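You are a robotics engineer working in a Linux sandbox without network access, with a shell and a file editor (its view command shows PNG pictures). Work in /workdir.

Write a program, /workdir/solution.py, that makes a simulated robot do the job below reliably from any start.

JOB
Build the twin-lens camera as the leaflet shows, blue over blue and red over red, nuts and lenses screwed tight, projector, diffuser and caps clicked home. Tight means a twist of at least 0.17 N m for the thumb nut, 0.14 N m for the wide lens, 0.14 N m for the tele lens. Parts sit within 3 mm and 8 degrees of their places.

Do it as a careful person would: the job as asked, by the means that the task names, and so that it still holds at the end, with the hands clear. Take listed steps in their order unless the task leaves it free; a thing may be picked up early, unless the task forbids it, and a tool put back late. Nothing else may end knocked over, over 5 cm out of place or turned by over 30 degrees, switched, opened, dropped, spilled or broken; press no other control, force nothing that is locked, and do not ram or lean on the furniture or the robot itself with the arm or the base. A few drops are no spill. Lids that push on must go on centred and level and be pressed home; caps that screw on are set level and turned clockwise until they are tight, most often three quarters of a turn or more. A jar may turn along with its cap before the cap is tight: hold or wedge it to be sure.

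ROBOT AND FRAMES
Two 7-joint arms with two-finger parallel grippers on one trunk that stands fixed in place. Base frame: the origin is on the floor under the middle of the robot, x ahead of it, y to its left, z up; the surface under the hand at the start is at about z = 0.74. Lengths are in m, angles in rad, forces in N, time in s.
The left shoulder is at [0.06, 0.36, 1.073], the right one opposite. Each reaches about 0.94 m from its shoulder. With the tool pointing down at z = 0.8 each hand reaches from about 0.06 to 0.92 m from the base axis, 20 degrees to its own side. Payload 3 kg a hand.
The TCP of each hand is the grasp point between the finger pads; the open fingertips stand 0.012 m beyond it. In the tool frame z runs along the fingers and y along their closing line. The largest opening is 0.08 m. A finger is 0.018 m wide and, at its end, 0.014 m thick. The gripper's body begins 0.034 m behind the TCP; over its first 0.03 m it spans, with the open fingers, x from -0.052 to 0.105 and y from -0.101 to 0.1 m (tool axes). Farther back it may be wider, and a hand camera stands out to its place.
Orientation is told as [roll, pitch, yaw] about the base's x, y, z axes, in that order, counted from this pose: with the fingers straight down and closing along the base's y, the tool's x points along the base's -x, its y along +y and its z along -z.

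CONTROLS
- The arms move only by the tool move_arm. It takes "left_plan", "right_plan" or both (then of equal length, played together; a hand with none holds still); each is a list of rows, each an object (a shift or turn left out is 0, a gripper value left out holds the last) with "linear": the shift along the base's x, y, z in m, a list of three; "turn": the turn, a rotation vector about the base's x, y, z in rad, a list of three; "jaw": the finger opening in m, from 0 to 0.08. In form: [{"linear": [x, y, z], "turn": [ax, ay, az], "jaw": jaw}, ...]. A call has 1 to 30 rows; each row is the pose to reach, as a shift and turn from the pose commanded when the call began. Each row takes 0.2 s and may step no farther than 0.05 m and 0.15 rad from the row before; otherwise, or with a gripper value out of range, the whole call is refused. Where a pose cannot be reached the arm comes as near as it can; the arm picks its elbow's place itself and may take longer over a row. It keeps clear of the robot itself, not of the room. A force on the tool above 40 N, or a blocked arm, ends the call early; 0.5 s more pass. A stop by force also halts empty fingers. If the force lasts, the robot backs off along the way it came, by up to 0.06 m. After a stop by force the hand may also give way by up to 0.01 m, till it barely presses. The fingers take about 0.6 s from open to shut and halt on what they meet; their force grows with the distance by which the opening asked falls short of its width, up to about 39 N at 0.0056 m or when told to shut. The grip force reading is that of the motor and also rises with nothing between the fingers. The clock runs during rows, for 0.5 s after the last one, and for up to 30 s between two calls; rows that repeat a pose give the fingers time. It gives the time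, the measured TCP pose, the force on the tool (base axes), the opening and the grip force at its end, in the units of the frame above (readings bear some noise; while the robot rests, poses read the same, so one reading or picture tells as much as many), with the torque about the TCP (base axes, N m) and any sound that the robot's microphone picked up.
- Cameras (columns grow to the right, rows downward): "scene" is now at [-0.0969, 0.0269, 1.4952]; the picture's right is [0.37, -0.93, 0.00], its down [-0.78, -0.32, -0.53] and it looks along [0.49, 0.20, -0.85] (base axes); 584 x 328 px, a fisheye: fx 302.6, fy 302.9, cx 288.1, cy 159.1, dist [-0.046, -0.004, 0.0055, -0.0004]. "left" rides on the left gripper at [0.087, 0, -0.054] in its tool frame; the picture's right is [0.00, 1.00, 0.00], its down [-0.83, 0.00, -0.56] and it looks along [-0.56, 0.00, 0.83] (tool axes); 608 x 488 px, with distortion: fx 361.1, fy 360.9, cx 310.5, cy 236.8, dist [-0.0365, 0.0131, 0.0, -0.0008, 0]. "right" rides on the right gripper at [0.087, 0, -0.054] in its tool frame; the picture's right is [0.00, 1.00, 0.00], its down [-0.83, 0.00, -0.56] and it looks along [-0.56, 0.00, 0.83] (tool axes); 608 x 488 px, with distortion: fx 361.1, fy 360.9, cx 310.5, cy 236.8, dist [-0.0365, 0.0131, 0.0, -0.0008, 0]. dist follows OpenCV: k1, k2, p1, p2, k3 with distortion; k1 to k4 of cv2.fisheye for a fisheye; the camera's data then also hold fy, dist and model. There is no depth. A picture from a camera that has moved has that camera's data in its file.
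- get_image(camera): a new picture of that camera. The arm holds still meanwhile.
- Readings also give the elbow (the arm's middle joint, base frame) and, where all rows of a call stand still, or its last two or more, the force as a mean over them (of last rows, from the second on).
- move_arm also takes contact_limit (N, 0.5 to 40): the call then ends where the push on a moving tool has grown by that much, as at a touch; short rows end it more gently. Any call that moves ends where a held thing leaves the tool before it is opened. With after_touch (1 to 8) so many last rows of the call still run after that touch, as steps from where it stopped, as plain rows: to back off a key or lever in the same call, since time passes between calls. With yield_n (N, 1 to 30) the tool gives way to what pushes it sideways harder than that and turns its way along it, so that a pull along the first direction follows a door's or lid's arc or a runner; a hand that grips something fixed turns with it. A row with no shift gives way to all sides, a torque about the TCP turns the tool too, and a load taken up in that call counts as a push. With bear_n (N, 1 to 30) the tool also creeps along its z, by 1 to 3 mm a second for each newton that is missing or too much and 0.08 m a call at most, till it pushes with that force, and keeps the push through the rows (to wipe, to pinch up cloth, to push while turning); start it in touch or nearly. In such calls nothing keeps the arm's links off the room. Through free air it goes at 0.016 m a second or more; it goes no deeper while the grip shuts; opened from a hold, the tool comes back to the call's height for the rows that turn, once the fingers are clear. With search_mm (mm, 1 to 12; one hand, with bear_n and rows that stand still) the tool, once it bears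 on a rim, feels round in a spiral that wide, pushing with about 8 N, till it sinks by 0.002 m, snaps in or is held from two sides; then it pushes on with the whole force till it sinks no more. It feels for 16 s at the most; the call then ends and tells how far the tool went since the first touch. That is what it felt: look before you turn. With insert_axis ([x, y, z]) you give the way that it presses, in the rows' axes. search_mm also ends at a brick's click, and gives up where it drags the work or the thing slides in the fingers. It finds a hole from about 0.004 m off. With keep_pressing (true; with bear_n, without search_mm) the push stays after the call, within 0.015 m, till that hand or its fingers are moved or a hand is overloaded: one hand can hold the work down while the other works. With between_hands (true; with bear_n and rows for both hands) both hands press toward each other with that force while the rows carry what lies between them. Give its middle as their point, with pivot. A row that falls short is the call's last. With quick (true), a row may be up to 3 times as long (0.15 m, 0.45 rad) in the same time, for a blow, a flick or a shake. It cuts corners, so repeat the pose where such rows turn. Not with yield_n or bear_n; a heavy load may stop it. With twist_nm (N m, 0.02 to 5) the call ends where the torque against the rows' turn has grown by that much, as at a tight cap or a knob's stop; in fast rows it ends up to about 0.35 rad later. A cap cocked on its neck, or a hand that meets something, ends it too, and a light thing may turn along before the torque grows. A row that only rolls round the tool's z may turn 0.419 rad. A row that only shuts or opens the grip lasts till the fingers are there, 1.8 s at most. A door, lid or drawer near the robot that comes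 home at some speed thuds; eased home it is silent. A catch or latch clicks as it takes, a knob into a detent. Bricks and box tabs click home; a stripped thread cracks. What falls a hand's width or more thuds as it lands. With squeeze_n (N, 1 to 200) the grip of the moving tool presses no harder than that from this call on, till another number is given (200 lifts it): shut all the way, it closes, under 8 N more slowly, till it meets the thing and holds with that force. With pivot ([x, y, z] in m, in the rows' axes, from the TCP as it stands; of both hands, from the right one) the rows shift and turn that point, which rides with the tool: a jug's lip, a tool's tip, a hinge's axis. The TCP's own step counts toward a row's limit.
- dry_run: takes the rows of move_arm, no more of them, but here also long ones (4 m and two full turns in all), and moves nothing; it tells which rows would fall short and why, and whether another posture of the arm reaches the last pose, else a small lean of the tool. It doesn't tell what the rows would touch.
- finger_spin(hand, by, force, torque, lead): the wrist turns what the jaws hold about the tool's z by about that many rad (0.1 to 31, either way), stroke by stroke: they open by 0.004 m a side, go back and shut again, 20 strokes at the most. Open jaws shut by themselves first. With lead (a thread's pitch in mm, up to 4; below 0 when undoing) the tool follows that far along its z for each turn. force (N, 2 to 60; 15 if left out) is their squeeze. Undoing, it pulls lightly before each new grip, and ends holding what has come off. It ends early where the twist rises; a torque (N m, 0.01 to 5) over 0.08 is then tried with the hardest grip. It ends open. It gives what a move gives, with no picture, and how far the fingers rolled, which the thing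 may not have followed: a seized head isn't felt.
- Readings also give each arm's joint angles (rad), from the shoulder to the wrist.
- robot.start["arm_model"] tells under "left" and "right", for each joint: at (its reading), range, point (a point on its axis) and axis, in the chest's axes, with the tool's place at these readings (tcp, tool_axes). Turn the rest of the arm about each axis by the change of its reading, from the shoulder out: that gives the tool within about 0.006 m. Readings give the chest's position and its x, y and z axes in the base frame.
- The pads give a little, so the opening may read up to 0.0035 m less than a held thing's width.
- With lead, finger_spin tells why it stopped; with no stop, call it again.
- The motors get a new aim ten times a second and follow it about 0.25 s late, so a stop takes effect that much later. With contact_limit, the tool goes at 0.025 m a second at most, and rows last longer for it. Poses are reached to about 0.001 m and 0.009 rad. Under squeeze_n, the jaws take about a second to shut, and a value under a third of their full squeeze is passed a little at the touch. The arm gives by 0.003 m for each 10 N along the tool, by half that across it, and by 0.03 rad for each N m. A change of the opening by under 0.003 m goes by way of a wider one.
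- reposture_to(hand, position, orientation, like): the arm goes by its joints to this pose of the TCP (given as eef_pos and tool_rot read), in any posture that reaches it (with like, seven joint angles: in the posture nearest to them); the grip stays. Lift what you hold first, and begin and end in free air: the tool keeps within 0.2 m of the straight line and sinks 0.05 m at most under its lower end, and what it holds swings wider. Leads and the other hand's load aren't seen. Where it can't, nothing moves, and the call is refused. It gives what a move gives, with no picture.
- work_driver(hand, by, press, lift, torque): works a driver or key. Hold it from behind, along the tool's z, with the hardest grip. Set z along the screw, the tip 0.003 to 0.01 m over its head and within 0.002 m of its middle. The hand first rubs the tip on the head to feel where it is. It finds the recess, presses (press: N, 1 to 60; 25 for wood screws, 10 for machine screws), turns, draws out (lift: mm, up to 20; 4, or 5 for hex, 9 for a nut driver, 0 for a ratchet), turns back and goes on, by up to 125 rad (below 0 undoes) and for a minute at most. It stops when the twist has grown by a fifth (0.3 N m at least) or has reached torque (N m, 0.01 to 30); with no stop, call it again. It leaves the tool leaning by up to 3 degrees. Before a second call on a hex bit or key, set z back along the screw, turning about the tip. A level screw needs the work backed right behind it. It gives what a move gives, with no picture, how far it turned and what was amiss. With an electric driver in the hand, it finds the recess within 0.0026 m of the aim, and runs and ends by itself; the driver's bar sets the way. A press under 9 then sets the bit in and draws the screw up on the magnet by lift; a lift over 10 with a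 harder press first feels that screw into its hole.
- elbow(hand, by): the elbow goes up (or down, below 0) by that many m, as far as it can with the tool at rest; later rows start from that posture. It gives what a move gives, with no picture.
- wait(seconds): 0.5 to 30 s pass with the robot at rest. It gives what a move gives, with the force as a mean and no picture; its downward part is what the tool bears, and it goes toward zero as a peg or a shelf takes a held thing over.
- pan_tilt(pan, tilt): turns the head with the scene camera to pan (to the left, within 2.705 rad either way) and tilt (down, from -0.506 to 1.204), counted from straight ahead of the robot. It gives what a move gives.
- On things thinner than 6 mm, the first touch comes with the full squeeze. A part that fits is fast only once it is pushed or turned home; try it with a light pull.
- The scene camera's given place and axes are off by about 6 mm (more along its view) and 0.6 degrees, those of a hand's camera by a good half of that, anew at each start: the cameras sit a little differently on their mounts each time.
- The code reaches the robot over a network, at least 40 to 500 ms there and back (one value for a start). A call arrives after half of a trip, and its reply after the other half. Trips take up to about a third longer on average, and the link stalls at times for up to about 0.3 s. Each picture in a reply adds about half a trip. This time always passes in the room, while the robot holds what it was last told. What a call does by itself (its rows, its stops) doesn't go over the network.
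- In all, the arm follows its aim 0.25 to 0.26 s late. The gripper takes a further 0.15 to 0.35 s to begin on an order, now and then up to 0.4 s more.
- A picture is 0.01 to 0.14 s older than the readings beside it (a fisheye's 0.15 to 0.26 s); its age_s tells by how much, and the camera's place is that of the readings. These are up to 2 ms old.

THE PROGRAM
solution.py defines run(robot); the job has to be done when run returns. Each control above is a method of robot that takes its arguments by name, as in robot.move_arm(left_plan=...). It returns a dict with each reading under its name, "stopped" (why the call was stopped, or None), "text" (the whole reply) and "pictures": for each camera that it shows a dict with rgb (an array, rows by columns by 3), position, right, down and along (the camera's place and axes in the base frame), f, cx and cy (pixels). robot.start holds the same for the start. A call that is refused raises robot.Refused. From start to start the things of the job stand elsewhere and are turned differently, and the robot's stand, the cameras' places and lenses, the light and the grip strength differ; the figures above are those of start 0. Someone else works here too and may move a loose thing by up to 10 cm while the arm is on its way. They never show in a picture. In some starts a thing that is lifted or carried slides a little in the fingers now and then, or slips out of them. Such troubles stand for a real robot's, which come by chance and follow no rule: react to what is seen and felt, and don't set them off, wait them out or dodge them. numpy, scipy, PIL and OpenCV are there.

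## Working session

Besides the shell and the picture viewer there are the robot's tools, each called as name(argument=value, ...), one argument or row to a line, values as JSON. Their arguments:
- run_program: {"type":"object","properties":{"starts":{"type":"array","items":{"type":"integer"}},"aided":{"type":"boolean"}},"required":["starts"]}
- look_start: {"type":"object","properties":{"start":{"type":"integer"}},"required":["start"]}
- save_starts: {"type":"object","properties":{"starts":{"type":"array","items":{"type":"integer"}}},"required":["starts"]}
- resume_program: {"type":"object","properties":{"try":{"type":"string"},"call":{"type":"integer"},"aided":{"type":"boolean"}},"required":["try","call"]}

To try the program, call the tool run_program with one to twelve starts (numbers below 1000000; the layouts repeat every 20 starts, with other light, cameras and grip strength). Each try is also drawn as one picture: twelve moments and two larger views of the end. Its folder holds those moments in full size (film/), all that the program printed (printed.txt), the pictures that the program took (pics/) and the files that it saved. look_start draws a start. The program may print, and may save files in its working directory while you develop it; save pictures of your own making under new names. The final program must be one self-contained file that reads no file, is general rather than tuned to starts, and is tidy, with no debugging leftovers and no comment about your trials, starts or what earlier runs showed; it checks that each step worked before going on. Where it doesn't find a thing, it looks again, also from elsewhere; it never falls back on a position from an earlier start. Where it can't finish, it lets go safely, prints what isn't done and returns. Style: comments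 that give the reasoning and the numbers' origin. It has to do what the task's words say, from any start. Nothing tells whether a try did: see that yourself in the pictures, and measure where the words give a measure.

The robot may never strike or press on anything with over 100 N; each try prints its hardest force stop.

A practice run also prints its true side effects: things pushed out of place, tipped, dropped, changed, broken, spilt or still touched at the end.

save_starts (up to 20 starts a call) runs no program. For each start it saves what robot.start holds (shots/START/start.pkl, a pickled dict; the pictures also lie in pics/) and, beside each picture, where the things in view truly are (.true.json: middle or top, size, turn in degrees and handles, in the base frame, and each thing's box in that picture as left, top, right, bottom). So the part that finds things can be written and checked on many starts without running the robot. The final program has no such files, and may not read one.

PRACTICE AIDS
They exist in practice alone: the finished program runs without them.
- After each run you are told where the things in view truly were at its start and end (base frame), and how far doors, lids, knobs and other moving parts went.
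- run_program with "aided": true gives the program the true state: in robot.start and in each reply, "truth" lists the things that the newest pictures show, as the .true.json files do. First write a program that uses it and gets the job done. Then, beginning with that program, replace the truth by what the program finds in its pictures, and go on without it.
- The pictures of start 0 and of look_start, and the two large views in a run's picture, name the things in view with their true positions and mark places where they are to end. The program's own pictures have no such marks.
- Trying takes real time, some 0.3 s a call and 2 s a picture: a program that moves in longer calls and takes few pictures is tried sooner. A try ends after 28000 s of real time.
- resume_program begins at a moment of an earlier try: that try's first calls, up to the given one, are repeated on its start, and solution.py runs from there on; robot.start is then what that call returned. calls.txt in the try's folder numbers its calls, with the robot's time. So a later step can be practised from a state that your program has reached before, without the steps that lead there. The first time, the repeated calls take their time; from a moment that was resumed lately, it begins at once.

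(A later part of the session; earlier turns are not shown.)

```bash
cd /workdir; grep -n "no room" -n solution.py; grep -n "^def \|^class \|    def " solution.py
```

```text
1647:                raise Trouble(f"there is no room to take the {part.kind}")
1682:        it; False if there is no room even for that."""
1826:            raise Trouble(f"there is no room to turn the {step.kind}")
1836:                raise Trouble(f"there is no room to seat the {step.kind}")
15:def spin(vector):
19:def rz(angle):
23:def turn_between(start, end):
27:def wrap(angle, period=2 * np.pi):
31:def flat(vector):
35:def unit(vector):
39:def grid(*axes):
52:def tube(radius, low, high, top, wall=None, bore=0, at=(0, 0)):
57:def box(half, low, high, top, wall=None, at=(0, 0)):
62:def spot(radius, level, colour, bore=0, at=(0, 0)):
67:def cap(radius, bore, colour):
112:class Thing:
115:    def __init__(self, kind, position, axes=np.eye(3), solids=None):
122:    def yaw(self):
126:    def tilt(self):
130:    def middle(self):
133:    def point(self, local):
136:    def local(self, point):
139:    def moved(self, shift, turn=(0, 0, 0)):
142:    def within(self, frame):
146:    def on(self, frame):
151:    def gaps(self, points):
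162:    def extent(self, directions):
172:    def bottom(self):
175:    def corners(self):
181:    def cast(self, origin, rays):
202:    def edges(self, eye):
206:        def line(start, end):
235:def through_circle(start, steps, radius):
242:def merged(things):
252:def fingers(position, axes, opening):
262:def camera_axes(picture):
267:class View:
270:    def __init__(self, picture, hand, mount, table_tint=None):
280:    def remount(self, mount):
285:    def project(self, points):
296:    def rays(self, pixels):
301:    def on_level(self, pixels, level):
305:    def inside(self, pixels, margin=1):
308:    def cast(self, things, rays):
319:def colour_masks(rgb, tint):
353:def stencil(view, thing, others, halo, rays=3000):
380:def agreement(view, points, colours, floor=0):
395:def match(view, thing, others=(), halo=False, floor=0):
399:def slide(view, thing, reach, turns=(0,), others=(), halo=True):
420:def borders(view, thing, others, margin):
440:def find_edges(view, thing, others, width):
461:def misses(views, edges, points):
467:def solve(residuals, spread, start):
479:def fit(views, thing, spread, others=(), axes=np.eye(3), widths=(4, 2, 1.5)):
485:    def placed(x):
495:        def residuals(x):
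503:def slope_tensor(view):
510:def squares(directions):
515:def rake(view, thing, spans, others, axes):
524:    def project(moves):
541:def pin_down(view, starts, spans, others=(), axes=np.eye(3)):
551:def fit_mount(views, thing, mount, others=()):
565:        def residuals(x):
592:def blobs(view, colour, level, least, most):
610:def in_sight(view, thing, others=()):
617:def spread_of(thing, shift=3 * MM, turn=0.05):
622:def gold_share(view, thing, others):
627:def locate(view, thing, reach, others=(), swing=0.1):
648:def guesses(view, kind, table):
666:def detect(view, kinds, table, others=()):
681:def footprint_gap(thing, points):
689:def elect(sightings, wanted):
691:    def support(thing):
703:class Ground:
708:    def __init__(self, level, views):
720:    def chart(self):
740:    def holds(self, places):
746:    def around(self, point, radius):
750:    def leaflet_edge(self):
781:def surface(things, places, side=1):
792:class Clues:
795:    def __init__(self, view, known, ground):
827:    def read(self, image, points, *index):
831:    def oddness(self, kind, places):
841:    def rate(self, thing, shifts):
856:def suspects(clues, kind, known, cells):
874:def attitudes(thing):
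886:def hunt(clues, suspect, known, level, seats=()):
898:    def resting(thing, steps):
944:class Trouble(Exception):
948:class Missing(Trouble):
952:def rotation(pose):
956:def hand_at(pose, opening=0.0):
960:def gripper_at(pose, opening):
965:def raised(pose, by):
969:def drawn_back(pose, by):
974:def depth_in_hand(part, pose):
980:def path_through(poses, step):
990:def pose_for(held, position, yaw):
1000:class Arm:
1003:    def __init__(self, robot, side):
1012:    def easy_yaw(self, point):
1016:    def wound(self, yaw, point):
1019:    def strain(self, pose):
1045:    def load(self, pose=None):
1048:    def holds_ring(self):
1052:    def has_lost_part(self):
1055:    def read(self, reply):
1064:    def rows(self, rows, **options):
1075:    def move(self, *poses, step=0.045, jaw=None, **options):
1092:    def go(self, *poses, **options):
1097:    def unwind(self):
1109:    def settle(self, pose):
1117:    def feel(self, pose, step=2 * MM):
1121:    def shut(self, force):
1124:    def open(self, opening):
1128:    def look(self):
1158:def landing(held):
1182:def holds(part):
1202:class Bench:
1205:    def __init__(self, robot):
1215:    def things(self, near, without=None):
1220:    def obstacles(self, without=None):
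1225:    def gaps(self, pose, opening, points):
1230:    def merit(self, arm, pose, opening, points, room=0.5 * MM):
1244:    def travel(self, arm, pose, opening=None):
1253:    def cross(self, arm, pose, opening=None):
1262:        def clear(pose):
1277:    def park(self, arm):
1281:    def look_from(self, arm, pose):
1292:    def nearest_arm(self, point):
1297:    def overviews(self, yaw):
1305:    def views_round(self, point):
1312:    def survey(self, wanted):
1338:    def take_stock(self, sightings, wanted):
1347:    def calibrate(self, arm):
1369:    def sites(self, kind, first):
1378:    def is_gone(self, part, views):
1385:    def search(self, kind, site, gone):
1403:    def seek(self, kind, first):
1424:    def seek_anew(self, part):
1428:    def stands(self, part):
1432:    def is_ready(self, part):
1436:    def follow_work(self, view, others, reach=8 * MM, swing=0.06):
1449:    def find_work(self):
1458:    def grips(self, arm, part, leans=(0,)):
1480:    def rescues(self, arm, part):
1504:    def ring_grips(self, arm, plate):
1518:    def onto_rails(self, arm, held, points):
1528:    def free_places(self, part, arms, wish):
1567:class Job(Bench):
1570:    def __init__(self, robot):
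1574:    def prepare(self):
1580:    def do(self, step):
1598:    def host(self, step):
1603:    def seat(self, step):
1609:    def seating(self, step, held, yaw, height=0):
1617:    def seatings(self, step, held, room):
1629:    def fetch(self, step):
1650:    def takes(self, part):
1658:    def hindrances(self, part):
1671:    def shift(self, part):
1680:    def drag(self, part):
1705:    def sight(self, arm, part, reach, least=GOOD_MATCH):
1721:    def pick(self, arm, part, pose, width):
1763:    def berth(self, arm, pitch, stands, arms):
1769:        def resting(place, yaw):
1774:        def rate(pose):
1791:    def set_down(self, arm):
1814:    def let_go(self, arm, part):
1820:    def stroke_range(self, step):
1829:    def line_up(self, step):
1862:    def insert(self, step):
1866:        def short():
1884:    def check_grip(self, view):
1903:    def refine_host(self, step, view):
1911:    def roll(self, by, **options):
1917:    def screw(self, step):
1924:        def take_anew(yaw):
1961:    def tighten(self, step, low):
1977:    def confirm(self, step):
2001:    def recover(self):
2023:def run(robot):
```

```bash
cd /workdir; sed -n 1140,1765p solution.py
```

```text
# How high over a part's foot the fingertips go, and how wide the part is there (mm). The tips
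# are as low as lets them clear the part's neighbours once it is in place.
GRIPS = {kind: Grip(tip * MM, width * MM) for kind, (tip, width) in {
    "board": (5.5, 26.6), "filter": (8, 19.4), "baffle": (10, 33), "projector": (13, 21.4),
    "spacer": (15, 15.4), "plate": (-4, 47.6), "nut": (6, 23.6), "diffuser": (9, 23),
    "wide": (20, 39.8), "tele": (37, 31), "blue cap": (2.5, 45.6), "red cap": (2.5, 36.6)}.items()}
TIP = 12 * MM
# The fingers stand this much wider than a part when they come down round it, or let go of it.
WIDE, AJAR = 14 * MM, 8 * MM
# The gripper as the other hand's camera shows it, 5 mm oversize: the slim body, the lump behind
# it, the camera on its stalk, the body's wider top, and the wrist.
BODY = [box((26, 106), -70, -29, ANY), box((29, 27), -70, -36, ANY, at=(-28, 0)),
        box((55, 20), -110, -37, ANY, at=(55, 0)), box((57, 106), -110, -65, ANY),
        box((85, 106), -250, -100, ANY)]
# A hand this high over the table passes over the leaflet.
OVERHEAD = 0.295


def landing(held):
    """How to set a held part down: the hand's pitch, the part's remaining lean as a share of the
    angle at which it would tip, and whether it will stand.

    The gripper may lean till it is 4 mm nearer the table than the part is. A part that gets well
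    within its tipping angle that way will stand; any other is laid on its side.
    """
    pitches = np.arange(-0.6, 1.15, 0.01)
    downs = np.c_[-np.sin(pitches), 0 * pitches, np.cos(pitches)]
    gripper = gripper_at(np.zeros(6), 0).within(hand_at(np.zeros(6)))
    blocked = 9 * (gripper.extent(downs) > held.extent(downs) + 4 * MM)
    tilts = np.arccos(np.clip(-downs @ held.axes[:, 2], -1, 1))
    if held.kind in TWO_WAY:
        tilts = np.minimum(tilts, np.pi - tilts)
    foot = held.solids[0].radius or held.solids[0].half.min()
    leans = tilts / np.arctan(foot / (0.55 * held.height)) + blocked
    stands = leans.min() < 0.7
    if not stands:
        # A board on its side rests on an edge and on its barrel's rim, 25 degrees past level.
        side = np.radians(115 if held.kind == "board" else 90)
        leans = abs(tilts - side) / np.arctan(held.height / 2 / held.radius) + blocked
    return pitches[leans.argmin()], leans.min(), stands


def holds(part):
    """Where a part can be pinched as it lies: across its axis or by its ends, a board also by its
    edges. Each hold is the hand's yaw, a point, the width there, and what speaks against it."""
    level = min(part.axes.T[:2], key=lambda axis: abs(axis[2]))
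    for yaw in np.arctan2(level[1], level[0]) + np.arange(24) * np.pi / 12:
        # How nearly the closing line runs along each of the part's axes.
        along = abs(rz(yaw)[:, 1] @ part.axes)
        # A plain tube is as wide near its ends as anywhere.
        shares = (0.1, 0.25, 0.5, 0.75, 0.9) if part.kind in TWO_WAY else (0.5, 0.75)
        ways = [(GRIPS[part.kind].width, share, along[2]) for share in shares]
        ways += [(part.height, 0.5, flat(along))]
        if part.kind == "board":
            ways += [(2 * part.solids[0].half[0], 0.1, np.hypot(min(along[:2]), along[2]))]
        for width, share, skew in ways:
            # The pads square a part that is up to 0.2 rad askew.
            if skew < 0.2:
                flaw = 0.1 * skew + 0.1 * (part.kind in TWO_WAY and abs(share - 0.5) > 0.3)
                yield yaw, part.point(UP * part.height * share), width, flaw


class Bench:
    """What is known of the table, and the moves and looks that depend on it."""

    def __init__(self, robot):
        self.arms = [Arm(robot, side) for side in ("left", "right")]
        self.unparked = list(self.arms)
        self.table = 0.74
        self.ground = Ground(self.table, [])
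        # The work is the base and all that is fitted to it.
        self.loose, self.work, self.fixed, self.clutter = [], [], [], np.zeros((0, 3))
        self.aim, self.shunned = None, []  # The pose being tried, and those that led to trouble.
        self.seats = []  # Where a part that slips from the fingers may drop into place.

    def things(self, near, without=None):
        """The known things that may be in the way of a hand or a look at this point."""
        return [thing for thing in self.loose + self.work + self.fixed if thing is not without
                and flat(thing.position - near[:3]) < 0.2 + thing.radius]

    def obstacles(self, without=None):
        rims = [thing.edges(thing.position + UP)[0][::2]
                for thing in self.loose + self.work + self.fixed if thing is not without]
        return np.vstack(rims + [self.ground.leaflet])

    def gaps(self, pose, opening, points):
        """How much room the fingers' parts and the gripper's body have in this pose."""
        near = np.hypot(*(points - drawn_back(pose, 0.1)[:3])[:, :2].T) < 0.25
        return gripper_at(pose, opening).gaps(points[near])

    def merit(self, arm, pose, opening, points, room=0.5 * MM):
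        """Rates a pose by its room, up to 15 mm, then by the arm's ease; None if it won't do."""
        strain = max(arm.strain(pose), arm.strain(drawn_back(pose, 0.06)))
        if np.isinf(strain) or gripper_at(pose, opening).bottom < self.table - MM / 2:
            return None
        gaps = self.gaps(pose, opening, points)
        if gaps.min() < room:
            return None
        troubles = sum(flat(pose - bad) < 0.03 and abs(pose[5] - bad[5]) < 0.5
                       for bad in self.shunned)
        # The logarithm makes the first millimetres of room count most.
        ease = 8 * MM * np.log(np.minimum(gaps / MM, 15) + 2).sum()
        return ease - strain - troubles * 0.05

    def travel(self, arm, pose, opening=None):
        """Takes one hand to the pose, with the other one out of its way."""
        for other in [a for a in self.unparked if a is not arm]:
            self.park(other)
        self.unparked = [arm]
        self.cross(arm, pose, opening)
        if arm.pose[2] > pose[2] + 3 * MM:
            arm.go(pose)

    def cross(self, arm, pose, opening=None):
        """Goes to the pose, or to above it, just high enough to clear everything by 15 mm, and
        by 20 mm with a held part, which may slide down between the pads."""
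        points, stops = self.obstacles(), np.array([arm.pose, pose])
        if abs(stops[:, 4]).max() > 0.3 and abs(pose - arm.pose)[3:].max() > 0.1:
            # The hand travels and turns upright, and leans only at the ends of its way.
            stops = stops[[0, 0, 1, 1]]
            stops[1:3, 3:5] = 0

        def clear(pose):
            moving = [gripper_at(pose, 0.08)] + ([arm.load(pose)] if arm.held else [])
            return (min(thing.bottom for thing in moving) > self.table + 10 * MM
                    and self.gaps(pose, max(arm.opening, opening or 0), points).min() > 15 * MM
                    and all(load.gaps(points).min() > 20 * MM for load in moving[1:]))

        for level in np.arange(stops[:, 2].min(), 1.2, 0.01):
            stops[:, 2] = np.maximum(stops[:, 2], level)
            if all(map(clear, path_through(stops, 0.015))):
                break
        # Whatever falls from the hand rolls on at the hand's speed, so parts go at 0.1 m/s.
        for leg in np.split(stops, [3]):
            arm.go(*leg, jaw=opening, step=0.02 if arm.held else 0.045)
            arm.unwind()

    def park(self, arm):
        """Takes a hand up in front of its own shoulder, with its slim side to the other arm."""
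        self.cross(arm, np.r_[0.6, 0.38 * arm.sign, self.table + 0.34, 0, 0, -arm.sign * np.pi / 2])

    def look_from(self, arm, pose):
        """Looks from this pose, or from as near to it as reach and room allow."""
        pose, points, opening = pose.copy(), self.obstacles(), None if arm.held else 0.08
        out = pose[:2] - arm.shoulder[:2]
        # Drawn in closer than 0.35 m, an arm throws its elbow out behind.
        pose[:2] = arm.shoulder[:2] + out * np.clip(flat(out), 0.35, REACH - 0.02) / flat(out)
        while self.gaps(pose, opening or arm.opening, points).min() < 15 * MM:
            pose = raised(pose, 0.01)
        self.travel(arm, pose, opening)
        return arm.look()

    def nearest_arm(self, point):
        return min(self.arms, key=lambda arm: flat(point - arm.shoulder))

    # ------------------------------------------------------------ finding things

    def overviews(self, yaw):
        """Views of all that the arms reach. They slant by 23 degrees: steeper ones catch glare."""
        for arm, ys in zip(self.arms[::-1], ((-0.3, -0.08), (0.14, 0.36, 0.58))):
            for k, y in enumerate(ys):
                for x in (0.42, 0.55, 0.68)[::(-1) ** k]:
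                    pose = np.r_[x, y, self.table + OVERHEAD, 0, 0.2, yaw * arm.sign]
                    yield arm, self.look_from(arm, pose)

    def views_round(self, point):
        """Views of a point's surroundings from three sides."""
        arm = self.nearest_arm(point)
        for turn in (0, 2, -2):
            yaw = arm.easy_yaw(point) + turn
            yield self.look_from(arm, np.r_[point + rz(yaw) @ (0, 0, 0.19), 0, 0.1, yaw])

    def survey(self, wanted):
        """Finds the wanted things and the leaflet, and calibrates both cameras on the way."""
        views, sightings = [], []
        for yaw in (0, -1.2, 1):
            for arm, view in self.overviews(yaw):
                views.append((arm, view))
                sightings += detect(view, MODELS, self.table)
            self.ground = Ground(self.table, [view for _, view in views])
            if not self.take_stock(sightings, wanted):
                break
        if not self.work:
            raise Missing("the base was not found")
        for arm in self.arms:
            self.calibrate(arm)
        base, sightings = self.work, []
        for arm, view in views:
            view.remount(arm.mount)
            sightings += detect(view, MODELS, self.table)
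        self.ground = Ground(self.table, [view for _, view in views])
        self.take_stock(sightings, wanted)
        self.work = base
        # Whatever else covers the table, as tape or a pen, is taken to be 30 mm high.
        cells = self.ground.cells[~self.ground.bare & (self.ground.inland > 0.015)]
        gaps = np.min([footprint_gap(thing, cells) for thing in self.loose + self.work], 0)
        self.clutter = cells[gaps > 0.04] + UP * 0.03

    def take_stock(self, sightings, wanted):
        """Sets up the bench from the sightings; tells how many things are missing."""
        things = elect(sightings, wanted)
        self.work = [thing for thing in things if thing.kind == "base"]
        self.loose = [thing for thing in things if thing.kind != "base"]
        self.fixed = [Thing("rails", thing.position - UP * PLATE_REST * MM, thing.axes, RAILS)
                      for thing in things if thing.kind == "plate"]
        return len(wanted) - len(things)

    def calibrate(self, arm):
        """Finds how the camera sits on the hand, from eight views round the base or a part."""
        thing = self.work[0]
        if flat(thing.position - arm.shoulder) > REACH - 0.05:
            thing = min(self.loose, key=lambda t: abs(flat(t.position - arm.shoulder) - 0.62))
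        for _ in range(3):
            views = []
            for k, turn in enumerate(np.linspace(2.2, -2.2, 8)):
                yaw = arm.easy_yaw(thing.position) + turn
                aside = (0, 0.05 * (-1) ** k, 0.13 + 0.03 * (k % 3 == 0))
                pose = np.r_[thing.position + rz(yaw) @ aside, 0, 0, yaw]
                views.append(self.look_from(arm, pose))
            mount, found, share = fit_mount(views, thing, arm.mount,
                                            self.things(thing.position, thing))
            if share > 0.6:
                arm.mount = mount
                if thing is self.work[0]:
                    self.work = [found]
                return
            thing = self.find_work()[0] if thing is self.work[0] else self.seek_anew(thing)
        raise Trouble(f"the {arm.side} camera could not be calibrated")

    def sites(self, kind, first):
        """Places at which to look closely for a part: this one, then any odd ones within 0.45 m."""
        yield np.r_[first[:2], self.table]
        for yaw in (0, -1):
            known = self.loose + self.work + self.fixed
            clues = [Clues(view, known, self.ground) for _, view in self.overviews(yaw)]
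            for suspect in suspects(clues, kind, known, self.ground.around(first, 0.45))[:4]:
                yield np.r_[suspect.position[:2], self.table]

    def is_gone(self, part, views):
        """Whether the views show the place of a standing part, but none of them the part."""
        others = self.things(part.position, part)
        scores = [match(view, slide(view, part, 4 * MM, (0,), others), others, halo=True)
                  for view in views if in_sight(view, part, others) > 0.9]
        return self.stands(part) and max(scores, default=1) < 0.5

    def search(self, kind, site, gone):
        """The best find for a part round a site, with its score. What falls may push other things
        aside: the work is followed, and loose parts that have left their places go to gone."""
        views = list(self.views_round(site))
        if flat(site - self.work[0].position) < 0.2:
            any(self.follow_work(view, []) for view in views)
        gone += [part for part in self.things(site)
                 if part in self.loose and self.is_gone(part, views)]
        self.loose = [part for part in self.loose if part not in gone]
        known = self.loose + self.work + self.fixed
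        clues = [Clues(view, known, self.ground) for view in views]
        seats, best = [seat for seat in self.seats if seat.kind == kind], (0, None)
        for suspect in suspects(clues, kind, known, self.ground.around(site, 0.15)):
            if best[0] < SURE:
                best = max(best, hunt(clues, suspect, known, self.table, seats),
                           key=lambda found: found[0])
        return best

    def seek(self, kind, first):
        """Finds a part that is not on the bench's list, however it lies, and puts it there."""
        gone = []
        for site in self.sites(kind, first):
            score, part = self.search(kind, site, gone)
            if 0.25 < score < SURE and flat(part.middle - site) > 0.04:
                score, part = self.search(kind, np.r_[part.middle[:2], self.table], gone)
            if score > LIKELY:
                # Nothing rests on the flat table with a lean of a few degrees.
                if part.tilt < 0.1 and abs(part.position[2] - self.table) < 2.5 * MM:
                    part = Thing(kind, [*part.position[:2], self.table], rz(part.yaw))
                self.loose.append(part)
                for other in gone:
                    # What stood where the plate now lies may still be under it.
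< truncated lines 278-356 >
...      if (merit is not None and self.gaps(pose, width, points).min() > 0.5 * MM
                            and self.gaps(pose, width + AJAR, own).min() > 0):
                        final, lean, stands = landing(part.within(hand_at(pose)))
                        merit += 0.2 * stands - 0.1 * lean ** 2 - 0.02 * (pitch ** 2 + final ** 2)
                        found.append((merit + 5 * depth - flaw - 40 * abs(aside), pose, width))
            if found:
                break
        return sorted(found, key=lambda option: -option[0])

    def ring_grips(self, arm, plate):
        """The ways to take a fallen plate by one of its rings, the fingertips just over its face.
        They close along the plate, or its weight would turn it between the pads."""
        points, found = self.obstacles(plate), []
        for ring in [solid for solid in plate.solids if solid.bore]:
            position = plate.point([*ring.centre, ring.low + 0.5 * MM + TIP])
            for turn in np.radians((70, 90, 110, 250, 270, 290)):
                roll, pitch, yaw = Rotation.from_matrix(plate.axes @ rz(turn)).as_euler("xyz")
                pose = np.r_[position, roll, pitch, arm.wound(yaw, position)]
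                merit = self.merit(arm, pose, 2 * ring.radius + AJAR, points)
                if merit is not None and self.onto_rails(arm, plate.within(hand_at(pose)), points):
                    found.append((merit - 0.02 * abs(np.cos(turn)), pose, 2 * ring.radius))
        return sorted(found, key=lambda option: -option[0])

    def onto_rails(self, arm, held, points):
        """The poses that lay the held plate back on its rails, either way round; the best first."""
        rails = self.fixed[0]
        top = rails.point(UP * PLATE_REST * MM)
        yaw = rails.yaw - held.on(hand_at(pose_for(held, top, 0))).yaw
        poses = [pose_for(held, top, arm.wound(yaw + turn, top)) for turn in (0, np.pi)]
        found = [(merit, pose) for pose in poses
                 if (merit := self.merit(arm, pose, GRIPS["plate"].width, points)) is not None]
        return [pose for _, pose in sorted(found, key=lambda option: -option[0])]

    def free_places(self, part, arms, wish):
        """Places on bare table that these arms reach. Those come first that are near, have the
        wished room (m) round them, and are 0.1 m from the table's edge."""
        bare = cv2.distanceTransform(self.ground.bare.astype(np.uint8), cv2.DIST_L2, 5)
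        good = np.minimum(bare * Ground.CELL, self.ground.inland) > part.radius + 0.015
        for arm in arms:
            out = np.linalg.norm((self.ground.cells - arm.shoulder)[..., :2], axis=2)
            good &= (out > 0.33) & (out < 0.73)
        spots, inland = self.ground.cells[good][::7], self.ground.inland[good][::7]
        room = cKDTree(self.obstacles(part)[:, :2]).query(spots[:, :2])[0] - part.radius
        merits = (np.minimum(room, wish) + 0.6 * np.minimum(inland, 0.1)
                  - 0.1 * np.hypot(*(spots - part.position)[:, :2].T))
        return [spots[k] for k in np.argsort(-merits) if room[k] > 0.02]


# ---------------------------------------------------------------- the job

Step = namedtuple("Step", "kind host x z mouth click thread twist", defaults=(False, 0, 0))
# The leaflet's steps. Each part goes on its host, x mm along the base, its foot z mm over the
# table; mouth mm higher it first meets what guides it. A thread takes it down the last so many
# mm, and twist is the least that counts as tight (N m).
EYES, STUDS = (-EYE_X, EYE_X), (-STUD_X, STUD_X)
STEPS = ([Step("board", "base", x, 22, 7.2) for x in EYES]
         + [Step("filter", "board", x, 30.7, 5.5) for x in EYES]
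         + [Step("baffle", "board", x, 24, 21) for x in EYES]
         + [Step("projector", "base", 0, 19.3, 7, click=True)]
         + [Step("spacer", "base", x, 18, 45) for x in STUDS]
         + [Step("plate", "base", 0, 48, 15)]
         + [Step("nut", "base", x, 54, 9, thread=5.7, twist=0.17) for x in STUDS]
         + [Step("diffuser", "plate", 0, 49, 5.2, click=True),
            Step("wide", "plate", -EYE_X, 54, 4.3, thread=4.3, twist=0.14),
            Step("tele", "plate", EYE_X, 54, 4.3, thread=4.3, twist=0.14),
            Step("blue cap", "wide", -EYE_X, 84.5, 9.8, click=True),
            Step("red cap", "tele", EYE_X, 104.5, 9.7, click=True)])
PITCH = 1 * MM
# Squeezes (N): parts slide in the fingers under 15 N; 200 stands for the hardest grip.
FIRM, HARDEST = 28, 200


class Job(Bench):
    """Builds the camera with the arm that reaches it best; the other one hands parts over."""

    def __init__(self, robot):
        super().__init__(robot)
        self.builder, self.troubled, self.doubts = self.arms[0], False, []

    def prepare(self):
        self.survey(["base"] + [step.kind for step in STEPS])
        large = [thing for thing in self.work + self.loose if thing.kind in ("base", "plate")]
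        self.builder = min(self.arms,
                           key=lambda arm: max(flat(t.position - arm.shoulder) for t in large))

    def do(self, step):
        """Carries out one step, with up to six tries."""
        for tries_left in reversed(range(6)):
            try:
                self.seats = [self.seat(step).moved(UP * step.thread * MM)]
                self.recover()
                self.fetch(step)
                self.insert(step)
                if step.thread:
                    self.screw(step)
                self.confirm(step)
                return
            except Trouble as trouble:
                print(f"{step.kind}: {trouble}")
                self.troubled = True
                if not tries_left or isinstance(trouble, Missing):
                    raise

    def host(self, step):
        place = self.work[0].point([step.x * MM, 0, 0])
        return min((thing for thing in self.work if thing.kind == step.host),
                   key=lambda thing: flat(thing.position - place))

    def seat(self, step):
        """The step's part as it is to end."""
        host = self.host(step)
        x, y, _ = host.point([step.x * MM if host.kind in ("base", "plate") else 0, 0, 0])
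        return Thing(step.kind, [x, y, self.table + step.z * MM], rz(self.work[0].yaw))

    def seating(self, step, held, yaw, height=0):
        """The pose that brings a held part so many mm over its seat, as near this yaw as fits."""
        seat = self.seat(step)
        if step.kind in KEYED:
            part = held.on(hand_at(pose_for(held, seat.position, yaw)))
            yaw += wrap(seat.yaw - part.yaw, KEYED[step.kind])
        return pose_for(held, seat.position + UP * height * MM, yaw)

    def seatings(self, step, held, room):
        """The yaws at which the builder can seat a held part, with their merits, the best first."""
        arm, points, found = self.builder, self.obstacles(), []
        for turn in np.arange(-WRIST, WRIST, 1.3 if step.kind in KEYED else 0.1):
            pose = self.seating(step, held, arm.easy_yaw(self.seat(step).position) + turn)
            merit = self.merit(arm, pose, GRIPS[step.kind].width + AJAR, points, room)
            if merit is not None:
                found.append((merit, pose[5]))
        return sorted(found, reverse=True)

    # ------------------------------------------------------------ taking parts

    def fetch(self, step):
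        """Ends with the step's part in the builder's fingers, held upright."""
        for _ in range(8):
            parts = [thing for thing in self.loose if thing.kind == step.kind]
            # One that has fallen comes first: it may lie in the way.
            part = min(parts or [self.seek(step.kind, self.work[0].position)], key=lambda thing: (
                self.stands(thing), flat(thing.position - self.seat(step).position)))
            grips = self.grips(self.builder, part) if self.is_ready(part) else []
            if part.kind in KEYED:
                grips = [(merit + seatings[0][0], pose, width) for merit, pose, width in grips
                         if (seatings := self.seatings(step, part.within(hand_at(pose)), MM))]
            if grips:
                if self.pick(self.builder, part, *max(grips, key=lambda grip: grip[0])[1:]):
                    return
                continue
            # It is too far off, hemmed in or fallen: it has to be moved, or else a neighbour first.
            if not any(map(self.shift, chain([part], self.hindrances(part)))) \
                    and not self.drag(part):
                raise Trouble(f"there is no room to take the {part.kind}")
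        raise Trouble(f"the {step.kind} could not be taken")

    def takes(self, part):
        """Each arm's best way to take a part, leaning if need be: arm, merit, pose and width."""
        found, leans = [], np.linspace(-0.45, 0.45, 7)
        if self.is_ready(part):
            found = [(arm, *grip) for arm in self.arms for grip in self.grips(arm, part, leans)[:1]]
        others = self.ring_grips if part.kind == "plate" else self.rescues
        return found or [(arm, *grip) for arm in self.arms for grip in others(arm, part)[:1]]

    def hindrances(self, part):
        """The part's neighbours, the nearest first: all that are as close as the fingers need
        (40 mm), and those within the gripper's width whose absence would let it be taken."""
        loose = self.loose
        for other in sorted(loose, key=lambda thing: footprint_gap(thing, part.middle)):
            gap = max(footprint_gap(other, part.middle) - part.radius,
                      footprint_gap(part, other.middle) - other.radius)
            if other is not part and gap < 0.13:
                self.loose = [thing for thing in loose if thing is not other]
                hinders, self.loose = gap < 0.04 or self.takes(part), loose
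                if hinders:
                    yield other

    def shift(self, part):
        """Has either arm move a part to a free place; False if neither can."""
        options = self.takes(part)
        if options:
            arm, _, pose, width = max(options, key=lambda option: option[1])
            if self.pick(arm, part, pose, width):
                self.set_down(arm)
        return bool(options)

    def drag(self, part):
        """Draws a part that no grip fits 40 mm into the open, with the shut fingertips on top of
        it; False if there is no room even for that."""
        points, top = self.obstacles(part), np.r_[part.middle[:2], part.extent(UP)]
        walls = cKDTree(points[points[:, 2] > part.bottom + 2 * MM, :2])
        tracks = [np.outer((0, 0.2, 0.5, 1), rz(k * np.pi / 8)[:, 0] * 0.04) for k in range(16)]
        track = max(tracks, key=lambda track: walls.query((top + track)[:, :2])[0].sum()
                    * self.ground.holds(top + 2 * track).all())
        options = []
        for arm in self.arms:
            for yaw, pitch in grid(np.arange(24) * np.pi / 12, np.linspace(-0.4, 0.4, 5)):
                poses = [drawn_back(np.r_[top + way, 0, pitch, arm.wound(yaw, top)], TIP)
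                         for way in track]
                merits = [self.merit(arm, pose, 0, points) for pose in poses]
                if None not in merits:
                    options.append((min(merits), arm, poses[0]))
        if options:
            _, arm, self.aim = max(options, key=lambda option: option[0])
            self.travel(arm, drawn_back(self.aim, 0.02), 0)
            arm.feel(drawn_back(self.aim, -5 * MM))
            arm.go(arm.pose + np.r_[track[-1], 0, 0, 0], step=0.01)
            arm.go(drawn_back(arm.pose, 0.03))
            self.seek_anew(part)
        return bool(options)

    def sight(self, arm, part, reach, least=GOOD_MATCH):
        """The part as a new picture shows it within reach (m) of its place, or None."""
        view, others = arm.look(), self.things(part.position, part)
        if self.stands(part):
            found, score = locate(view, part, reach, others)
            if score > least:
                return found
            part = found if flat(found.position - part.position) < 2 * MM else part
        # Glare may wash out its colours; then its edges must show that it hasn't moved. A fallen
        # part was measured from three sides, so a fifth of its edges will do.
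        found, share = fit([view], part, spread_of(part, 0.3 * MM, 0), others)
        if share > (0.6 if self.stands(part) else 0.2):
            return found
        # Where the work hides it, the last measurement stands and the fingers' opening will tell.
        return part if in_sight(view, part, self.work) < 0.25 else None

    def pick(self, arm, part, pose, width):
        """Takes the part in about this pose. False if it lies elsewhere or otherwise than was
        thought; it has then been found anew."""
        self.aim = pose
        offset, turn = pose[:3] - part.position, pose[5] - part.yaw
        # Two looks, the second with the fingertips just over the part: it may be moved any time.
        over = depth_in_hand(part, pose) + 5 * MM
        roomy = self.gaps(pose, width + WIDE, self.obstacles(part)).min() > 2 * MM
        self.travel(arm, drawn_back(pose, over + 0.03), width + (WIDE if roomy else AJAR))
        for reach in (10 * MM, 3 * MM):
            found = self.sight(arm, part, reach)
            if not found:
                self.seek_anew(part)
                return False
            self.loose[self.loose.index(part)], part = found, found
            swing = wrap(part.yaw + turn - pose[5])
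            if abs(swing) > 0.5:
                return False
            pose = np.r_[part.position + offset, pose[3:5], pose[5] + swing]
            if reach > 3 * MM:
                arm.go(drawn_back(pose, over))
        arm.settle(drawn_back(pose, over))
        if arm.feel(pose, 3 * MM):
            # Within 2.5 mm of the aim it is the table or the part's own foot.
            short = np.linalg.norm(arm.pose[:3] - pose[:3])
            if short > 2.5 * MM:
                raise Trouble(f"the hand met something beside the {part.kind}")
            pose = drawn_back(pose, short + 1.5 * MM)
        arm.settle(pose)
        arm.shut(FIRM)
        # In the hand's shadow a light part matches at only 0.5.
        found = self.sight(arm, part, 2 * MM, 0.3) if self.stands(part) else part
        if abs(arm.opening - width + MM) > 3 * MM or not found:
            raise Trouble(f"the {part.kind} is not well between the fingers")
        self.loose.remove(part)
        arm.held, arm.width, arm.taken_at = found.within(hand_at(arm.pose)), width, pose
        if not arm.holds_ring():
            # The pads centre the part along their closing line.
            arm.held.position[1] -= arm.held.middle[1]
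        arm.go(raised(arm.pose, 0.02), step=0.01)
        return True

    def berth(self, arm, pitch, stands, arms):
        """The pose at this pitch that puts the held part on a free place that these arms reach."""
        part, points = arm.load(), np.vstack([self.obstacles(), self.clutter])
```

```bash
cd /workdir; sed -n 585,702p solution.py; sed -n 1975,2040p solution.py; cat dev/ends.py; ls runs/055_start233; ls runs/055_start233/pics | head -50; tail -30 runs/055_start233/calls.txt | cut -c1-160
```

```text
GOOD_MATCH = 0.72
# Parts that are not round, with the turn after which they look the same again.
KEYED = {"base": 2 * np.pi, "plate": 2 * np.pi, "board": np.pi}
# The leaflet's face as measured in pictures: width, height, and how far it leans back (rad).
LEAFLET = 0.42, 0.265, 0.47


def blobs(view, colour, level, least, most):
    """Where blobs of this colour and width (mm) would lie if they were at this level."""
    mask = view.masks[colour].astype(np.uint8)
    if colour == HOLE:
        mask &= cv2.blur(view.masks[LIGHT].astype(np.float32), (15, 15)) > 0.4
    elif colour == GREEN:
        # A board's barrel splits its green into corners, which are joined again here.
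        mask = cv2.morphologyEx(mask, cv2.MORPH_OPEN, np.ones((3, 3), np.uint8))
        mask |= view.masks[DARK] & (cv2.dilate(mask, np.ones((9, 9), np.uint8)) > 0)
    _, _, stats, centres = cv2.connectedComponentsWithStats(mask)
    if len(stats) < 2:
        return np.zeros((0, 3))
    places = view.on_level(centres[1:], level)
    distance = (places - view.position) @ view.axes[:, 2]
    width = np.sqrt(stats[1:, cv2.CC_STAT_AREA] * 4 / np.pi) * distance / view.focal[0] / MM
    return places[(width > least) & (width < most) & (distance < 0.6)]


def in_sight(view, thing, others=()):
    """The share of the thing's outline that is in the picture and hidden by nothing else."""
    points = thing.edges(view.position)[0][::3]
    hidden = view.cast([view.hand, *others], points - view.position)[0] < 0.995
    return float((view.inside(view.project(points), 2) & ~hidden).mean())


def spread_of(thing, shift=3 * MM, turn=0.05):
    """The prior for a thing that stands level at a known height."""
    return shift, shift, 0, 0, 0, turn if thing.kind in KEYED else 0


def gold_share(view, thing, others):
    points, colours = stencil(view, thing, others, halo=False)
    return agreement(view, points[colours == GOLD], colours[colours == GOLD])


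def locate(view, thing, reach, others=(), swing=0.1):
    """The thing fitted to the view, and its match.

    It is looked for within reach (m) and swing (rad) of where it is thought to be.
    """
    others, turns = list(others), (0,)
    if thing.kind in KEYED:
        # Steps that move the thing's rim by about 2.5 mm, the smallest turns first.
        turns = np.arange(0, swing, 2.5 * MM / thing.radius)
        turns = np.c_[turns, -turns].ravel()[1:]
    thing = slide(view, thing, reach, turns, others)
    thing, _ = fit([view], thing, spread_of(thing), others)
    if thing.kind == "board":
        # Only the two gold rings tell a board from itself a quarter turn on. A finger may hide
        # them, so it takes gold that is really seen to change the yaw.
        turned = thing.moved(0, UP * np.pi / 2)
        if gold_share(view, turned, others) > gold_share(view, thing, others) + 0.2:
            thing = turned
    return thing, match(view, thing, others, halo=True)


def guesses(view, kind, table):
    """Rough places for a kind of part; base and plate bear blue and red 100 mm apart."""
    if kind in SEEDS:
        colour, level, least, most = SEEDS[kind]
        return [Thing(kind, [x, y, table]) for x, y, _ in
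                blobs(view, colour, table + level * MM, least, most)]
    found = []
    level, aside = (18, 29.5) if kind == "base" else (9, 0)
    for foot in (0,) if kind == "base" else (PLATE_REST,):
        for blue in blobs(view, BLUE, table + (foot + level) * MM, 12, 40):
            for red in blobs(view, RED, table + (foot + level) * MM, 12, 40):
                if abs(flat(red - blue) - 2 * EYE_X * MM) < 8 * MM:
                    axes = rz(np.arctan2(*(red - blue)[1::-1]))
                    middle = (red + blue) / 2 + axes @ [0, aside * MM, -level * MM]
                    found.append(Thing(kind, middle, axes))
    return found


def detect(view, kinds, table, others=()):
    """All things of these kinds that the view shows well, with their matches."""
    found, others = [], list(others)
    for kind in kinds:
        for guess in guesses(view, kind, table):
            if in_sight(view, guess, others) < 0.6 or match(view, guess, others, True) == 0 \
                    and kind in ("spacer", "nut"):
                continue
            reach, swing = (12 * MM, np.pi / 2) if kind == "board" else (7 * MM, 0.03)
            thing, score = locate(view, guess, reach, others, swing)
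            if score > GOOD_MATCH and in_sight(view, thing, others) > 0.7:
                found.append((score, thing))
    return found


def footprint_gap(thing, points):
    """How far points lie, seen from above, outside the thing; negative inside."""
    local, solid = thing.local(np.atleast_2d(points))[:, :2], thing.solids[0]
    if solid.half is None:
        return np.linalg.norm(local, axis=1) - thing.radius
    return (abs(local) - solid.half).max(1)


def elect(sightings, wanted):
    """Picks the things that most and best sightings agree on; wanted lists a kind for each."""
    def support(thing):
        return sum(score - 0.65 for score, other in sightings if other.kind == thing.kind
                   and np.linalg.norm(other.position - thing.position) < 12 * MM)

    chosen, wanted = [], list(wanted)
    for _, thing in sorted(sightings, key=lambda s: (s[1].kind in SEEDS, -support(s[1]), -s[0])):
        if thing.kind in wanted and all(footprint_gap(c, thing.position) > 3 * MM for c in chosen):
            wanted.remove(thing.kind)
            chosen.append(thing)
    return chosen


        return peak

    def confirm(self, step):
        """Lets go, and sees from up to three sides whether the part sits in its place."""
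        arm = self.builder
        grip, held = arm.pose.copy(), arm.held
        self.let_go(arm, self.seat(step))
        for view in chain([arm.look()], islice(self.views_round(grip[:3]), 2)):
            if self.follow_work(view, [self.seat(step)]):
                seat = self.seat(step)
                spans = 3 * MM, 3 * MM, 0, 0, 0, 0.1 if step.kind in KEYED else 0
                found, share = pin_down(view, [seat], spans, self.work)
                if (share > 0.45 and flat(found.position - seat.position) < 2 * MM
                        and abs(wrap(found.yaw - seat.yaw)) < 0.07):
                    self.work.append(found)
                    return
        if step.click or step.thread:
            # The click or the twist has shown it to be fast; pulling at it would lift the base.
            self.work.append(self.seat(step))
            return
        self.travel(arm, drawn_back(grip, held.height), GRIPS[step.kind].width + WIDE)
        arm.feel(grip, 3 * MM)
        arm.shut(FIRM)
        arm.held = held
        raise Trouble(f"the {step.kind} is not in its place")

    def recover(self):
        """Gets a hand out of wherever a step ended, and a part in it back onto the table."""
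        if not self.troubled:
            return
        self.troubled = False
        if self.aim is not None:
            self.shunned.append(self.aim)
        for arm in self.unparked:
            lost = arm.load() if arm.has_lost_part() else None
            if lost or not arm.held:
                arm.open(min(0.08, arm.opening + AJAR))
            with suppress(Trouble):
                arm.move(drawn_back(arm.pose, 0.06), step=0.01)
            if lost:
                self.seek(lost.kind, lost.middle)
            elif arm.held:
                self.set_down(arm)
            else:
                for part in [part for part in self.loose if not self.stands(part)][:1]:
                    self.seek_anew(part)


def run(robot):
    job, steps = Job(robot), list(STEPS)
    try:
        job.prepare()
        while steps:
            job.do(steps[0])
            steps.pop(0)
    except Exception as trouble:  # Whatever it is, the hands have to let go and get clear.
        job.troubled = True
        print(f"Stopped: {trouble}. Not done: {', '.join(step.kind for step in steps)}.")
    try:
        job.recover()
        for arm in job.unparked:
            job.park(arm)
    except Trouble as trouble:
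        print(f"The hands are not parked: {trouble}.")
    if not steps:
        print(", but ".join(["The camera is built"] + job.doubts) + ".")
"""ends.py GLOB: for each run, the inner parts before the plate goes on, and the last close picture"""
from vis import *
ims=[]
for d in sorted(glob.glob('/workdir/runs/'+sys.argv[1])):
    P=[]
    for f in sorted(glob.glob(d+'/pics/*.json'),key=lambda f:int(f.split('/')[-1].split('_')[0])):
        if 'scene' in f or 'true' in f or '/000_' in f: continue
        p=json.load(open(f)); p['file']=f[:-5]+'.png'; p['tcp']=np.array(p['position'])-camera_axes(p)@(-.001,-.042,-.095); P.append(p)
    def view(p):
        p['rgb']=cv2.imread(p['file'])[...,::-1]; return View(p,fingers(p['tcp'],TOOL_DOWN,.05),np.array([-.001,-.042,-.095,0,0,0]))
    last=P[-1]
    # the plate is the only thing that is gripped with the TCP at 0.762
    k=[i for i,p in enumerate(P) if i>40 and abs(p['tcp'][2]-.7625)<.004 and (lambda v:(v.masks[BLUE].sum()>1500 or v.masks[RED].sum()>1500) and v.masks[DARK].sum()>40000)(view(p))]
    j=[i for i in range(k[0]) if flat(P[i]['tcp']-last['tcp'])<.18 and .80<P[i]['tcp'][2]<.83 and flat(P[i]['tcp']-P[k[0]]['tcp'])>.06][-1] if k else 0
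    row=[gam(cv2.resize(cv2.imread(p['file'])[::-1,::-1,::-1],(380,305),interpolation=cv2.INTER_AREA),.7) for p in (P[j],last)]
    ims.append(cv2.putText(np.ascontiguousarray(np.hstack(row)),d.split('start')[-1],(4,18),0,.7,(255,255,0),2))
save('a',util.grid(ims,2))
calls.txt
film
film.png
pics
printed.txt
solution.py
000_left.json
000_left.png
000_right.json
000_right.png
000_scene.json
000_scene.png
005_right.json
005_right.png
008_right.json
008_right.png
012_right.json
012_right.png
015_right.json
015_right.png
019_right.json
019_right.png
023_right.json
023_right.png
030_left.json
030_left.png
034_left.json
034_left.png
037_left.json
037_left.png
042_left.json
042_left.png
046_left.json
046_left.png
050_left.json
050_left.png
055_left.json
055_left.png
059_left.json
059_left.png
062_left.json
062_left.png
067_left.json
067_left.png
071_left.json
071_left.png
074_left.json
074_left.png
078_left.json
078_left.png
081_left.json
081_left.png
085_left.json
085_left.png
088_left.json
088_left.png
503 711.7 s wait
504 712.8 s wait
505 713.8 s wait
506 715.0 s move_arm
507 715.8 s move_arm
508 716.5 s move_arm
509 717.3 s move_arm
510 718.1 s move_arm
511 718.9 s move_arm
512 719.6 s move_arm
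513 720.4 s move_arm
514 721.5 s move_arm
515 722.5 s move_arm
516 723.6 s wait
517 723.6 s get_image
518 730.2 s move_arm
519 732.2 s move_arm
520 737.9 s move_arm
521 739.6 s move_arm
522 745.0 s move_arm
523 746.8 s move_arm
524 752.2 s move_arm
525 754.1 s move_arm
526 759.8 s move_arm
527 761.7 s move_arm
528 767.3 s move_arm
529 769.3 s move_arm
530 774.5 s move_arm
531 776.5 s reposture_to
532 777.9 s reposture_to
```

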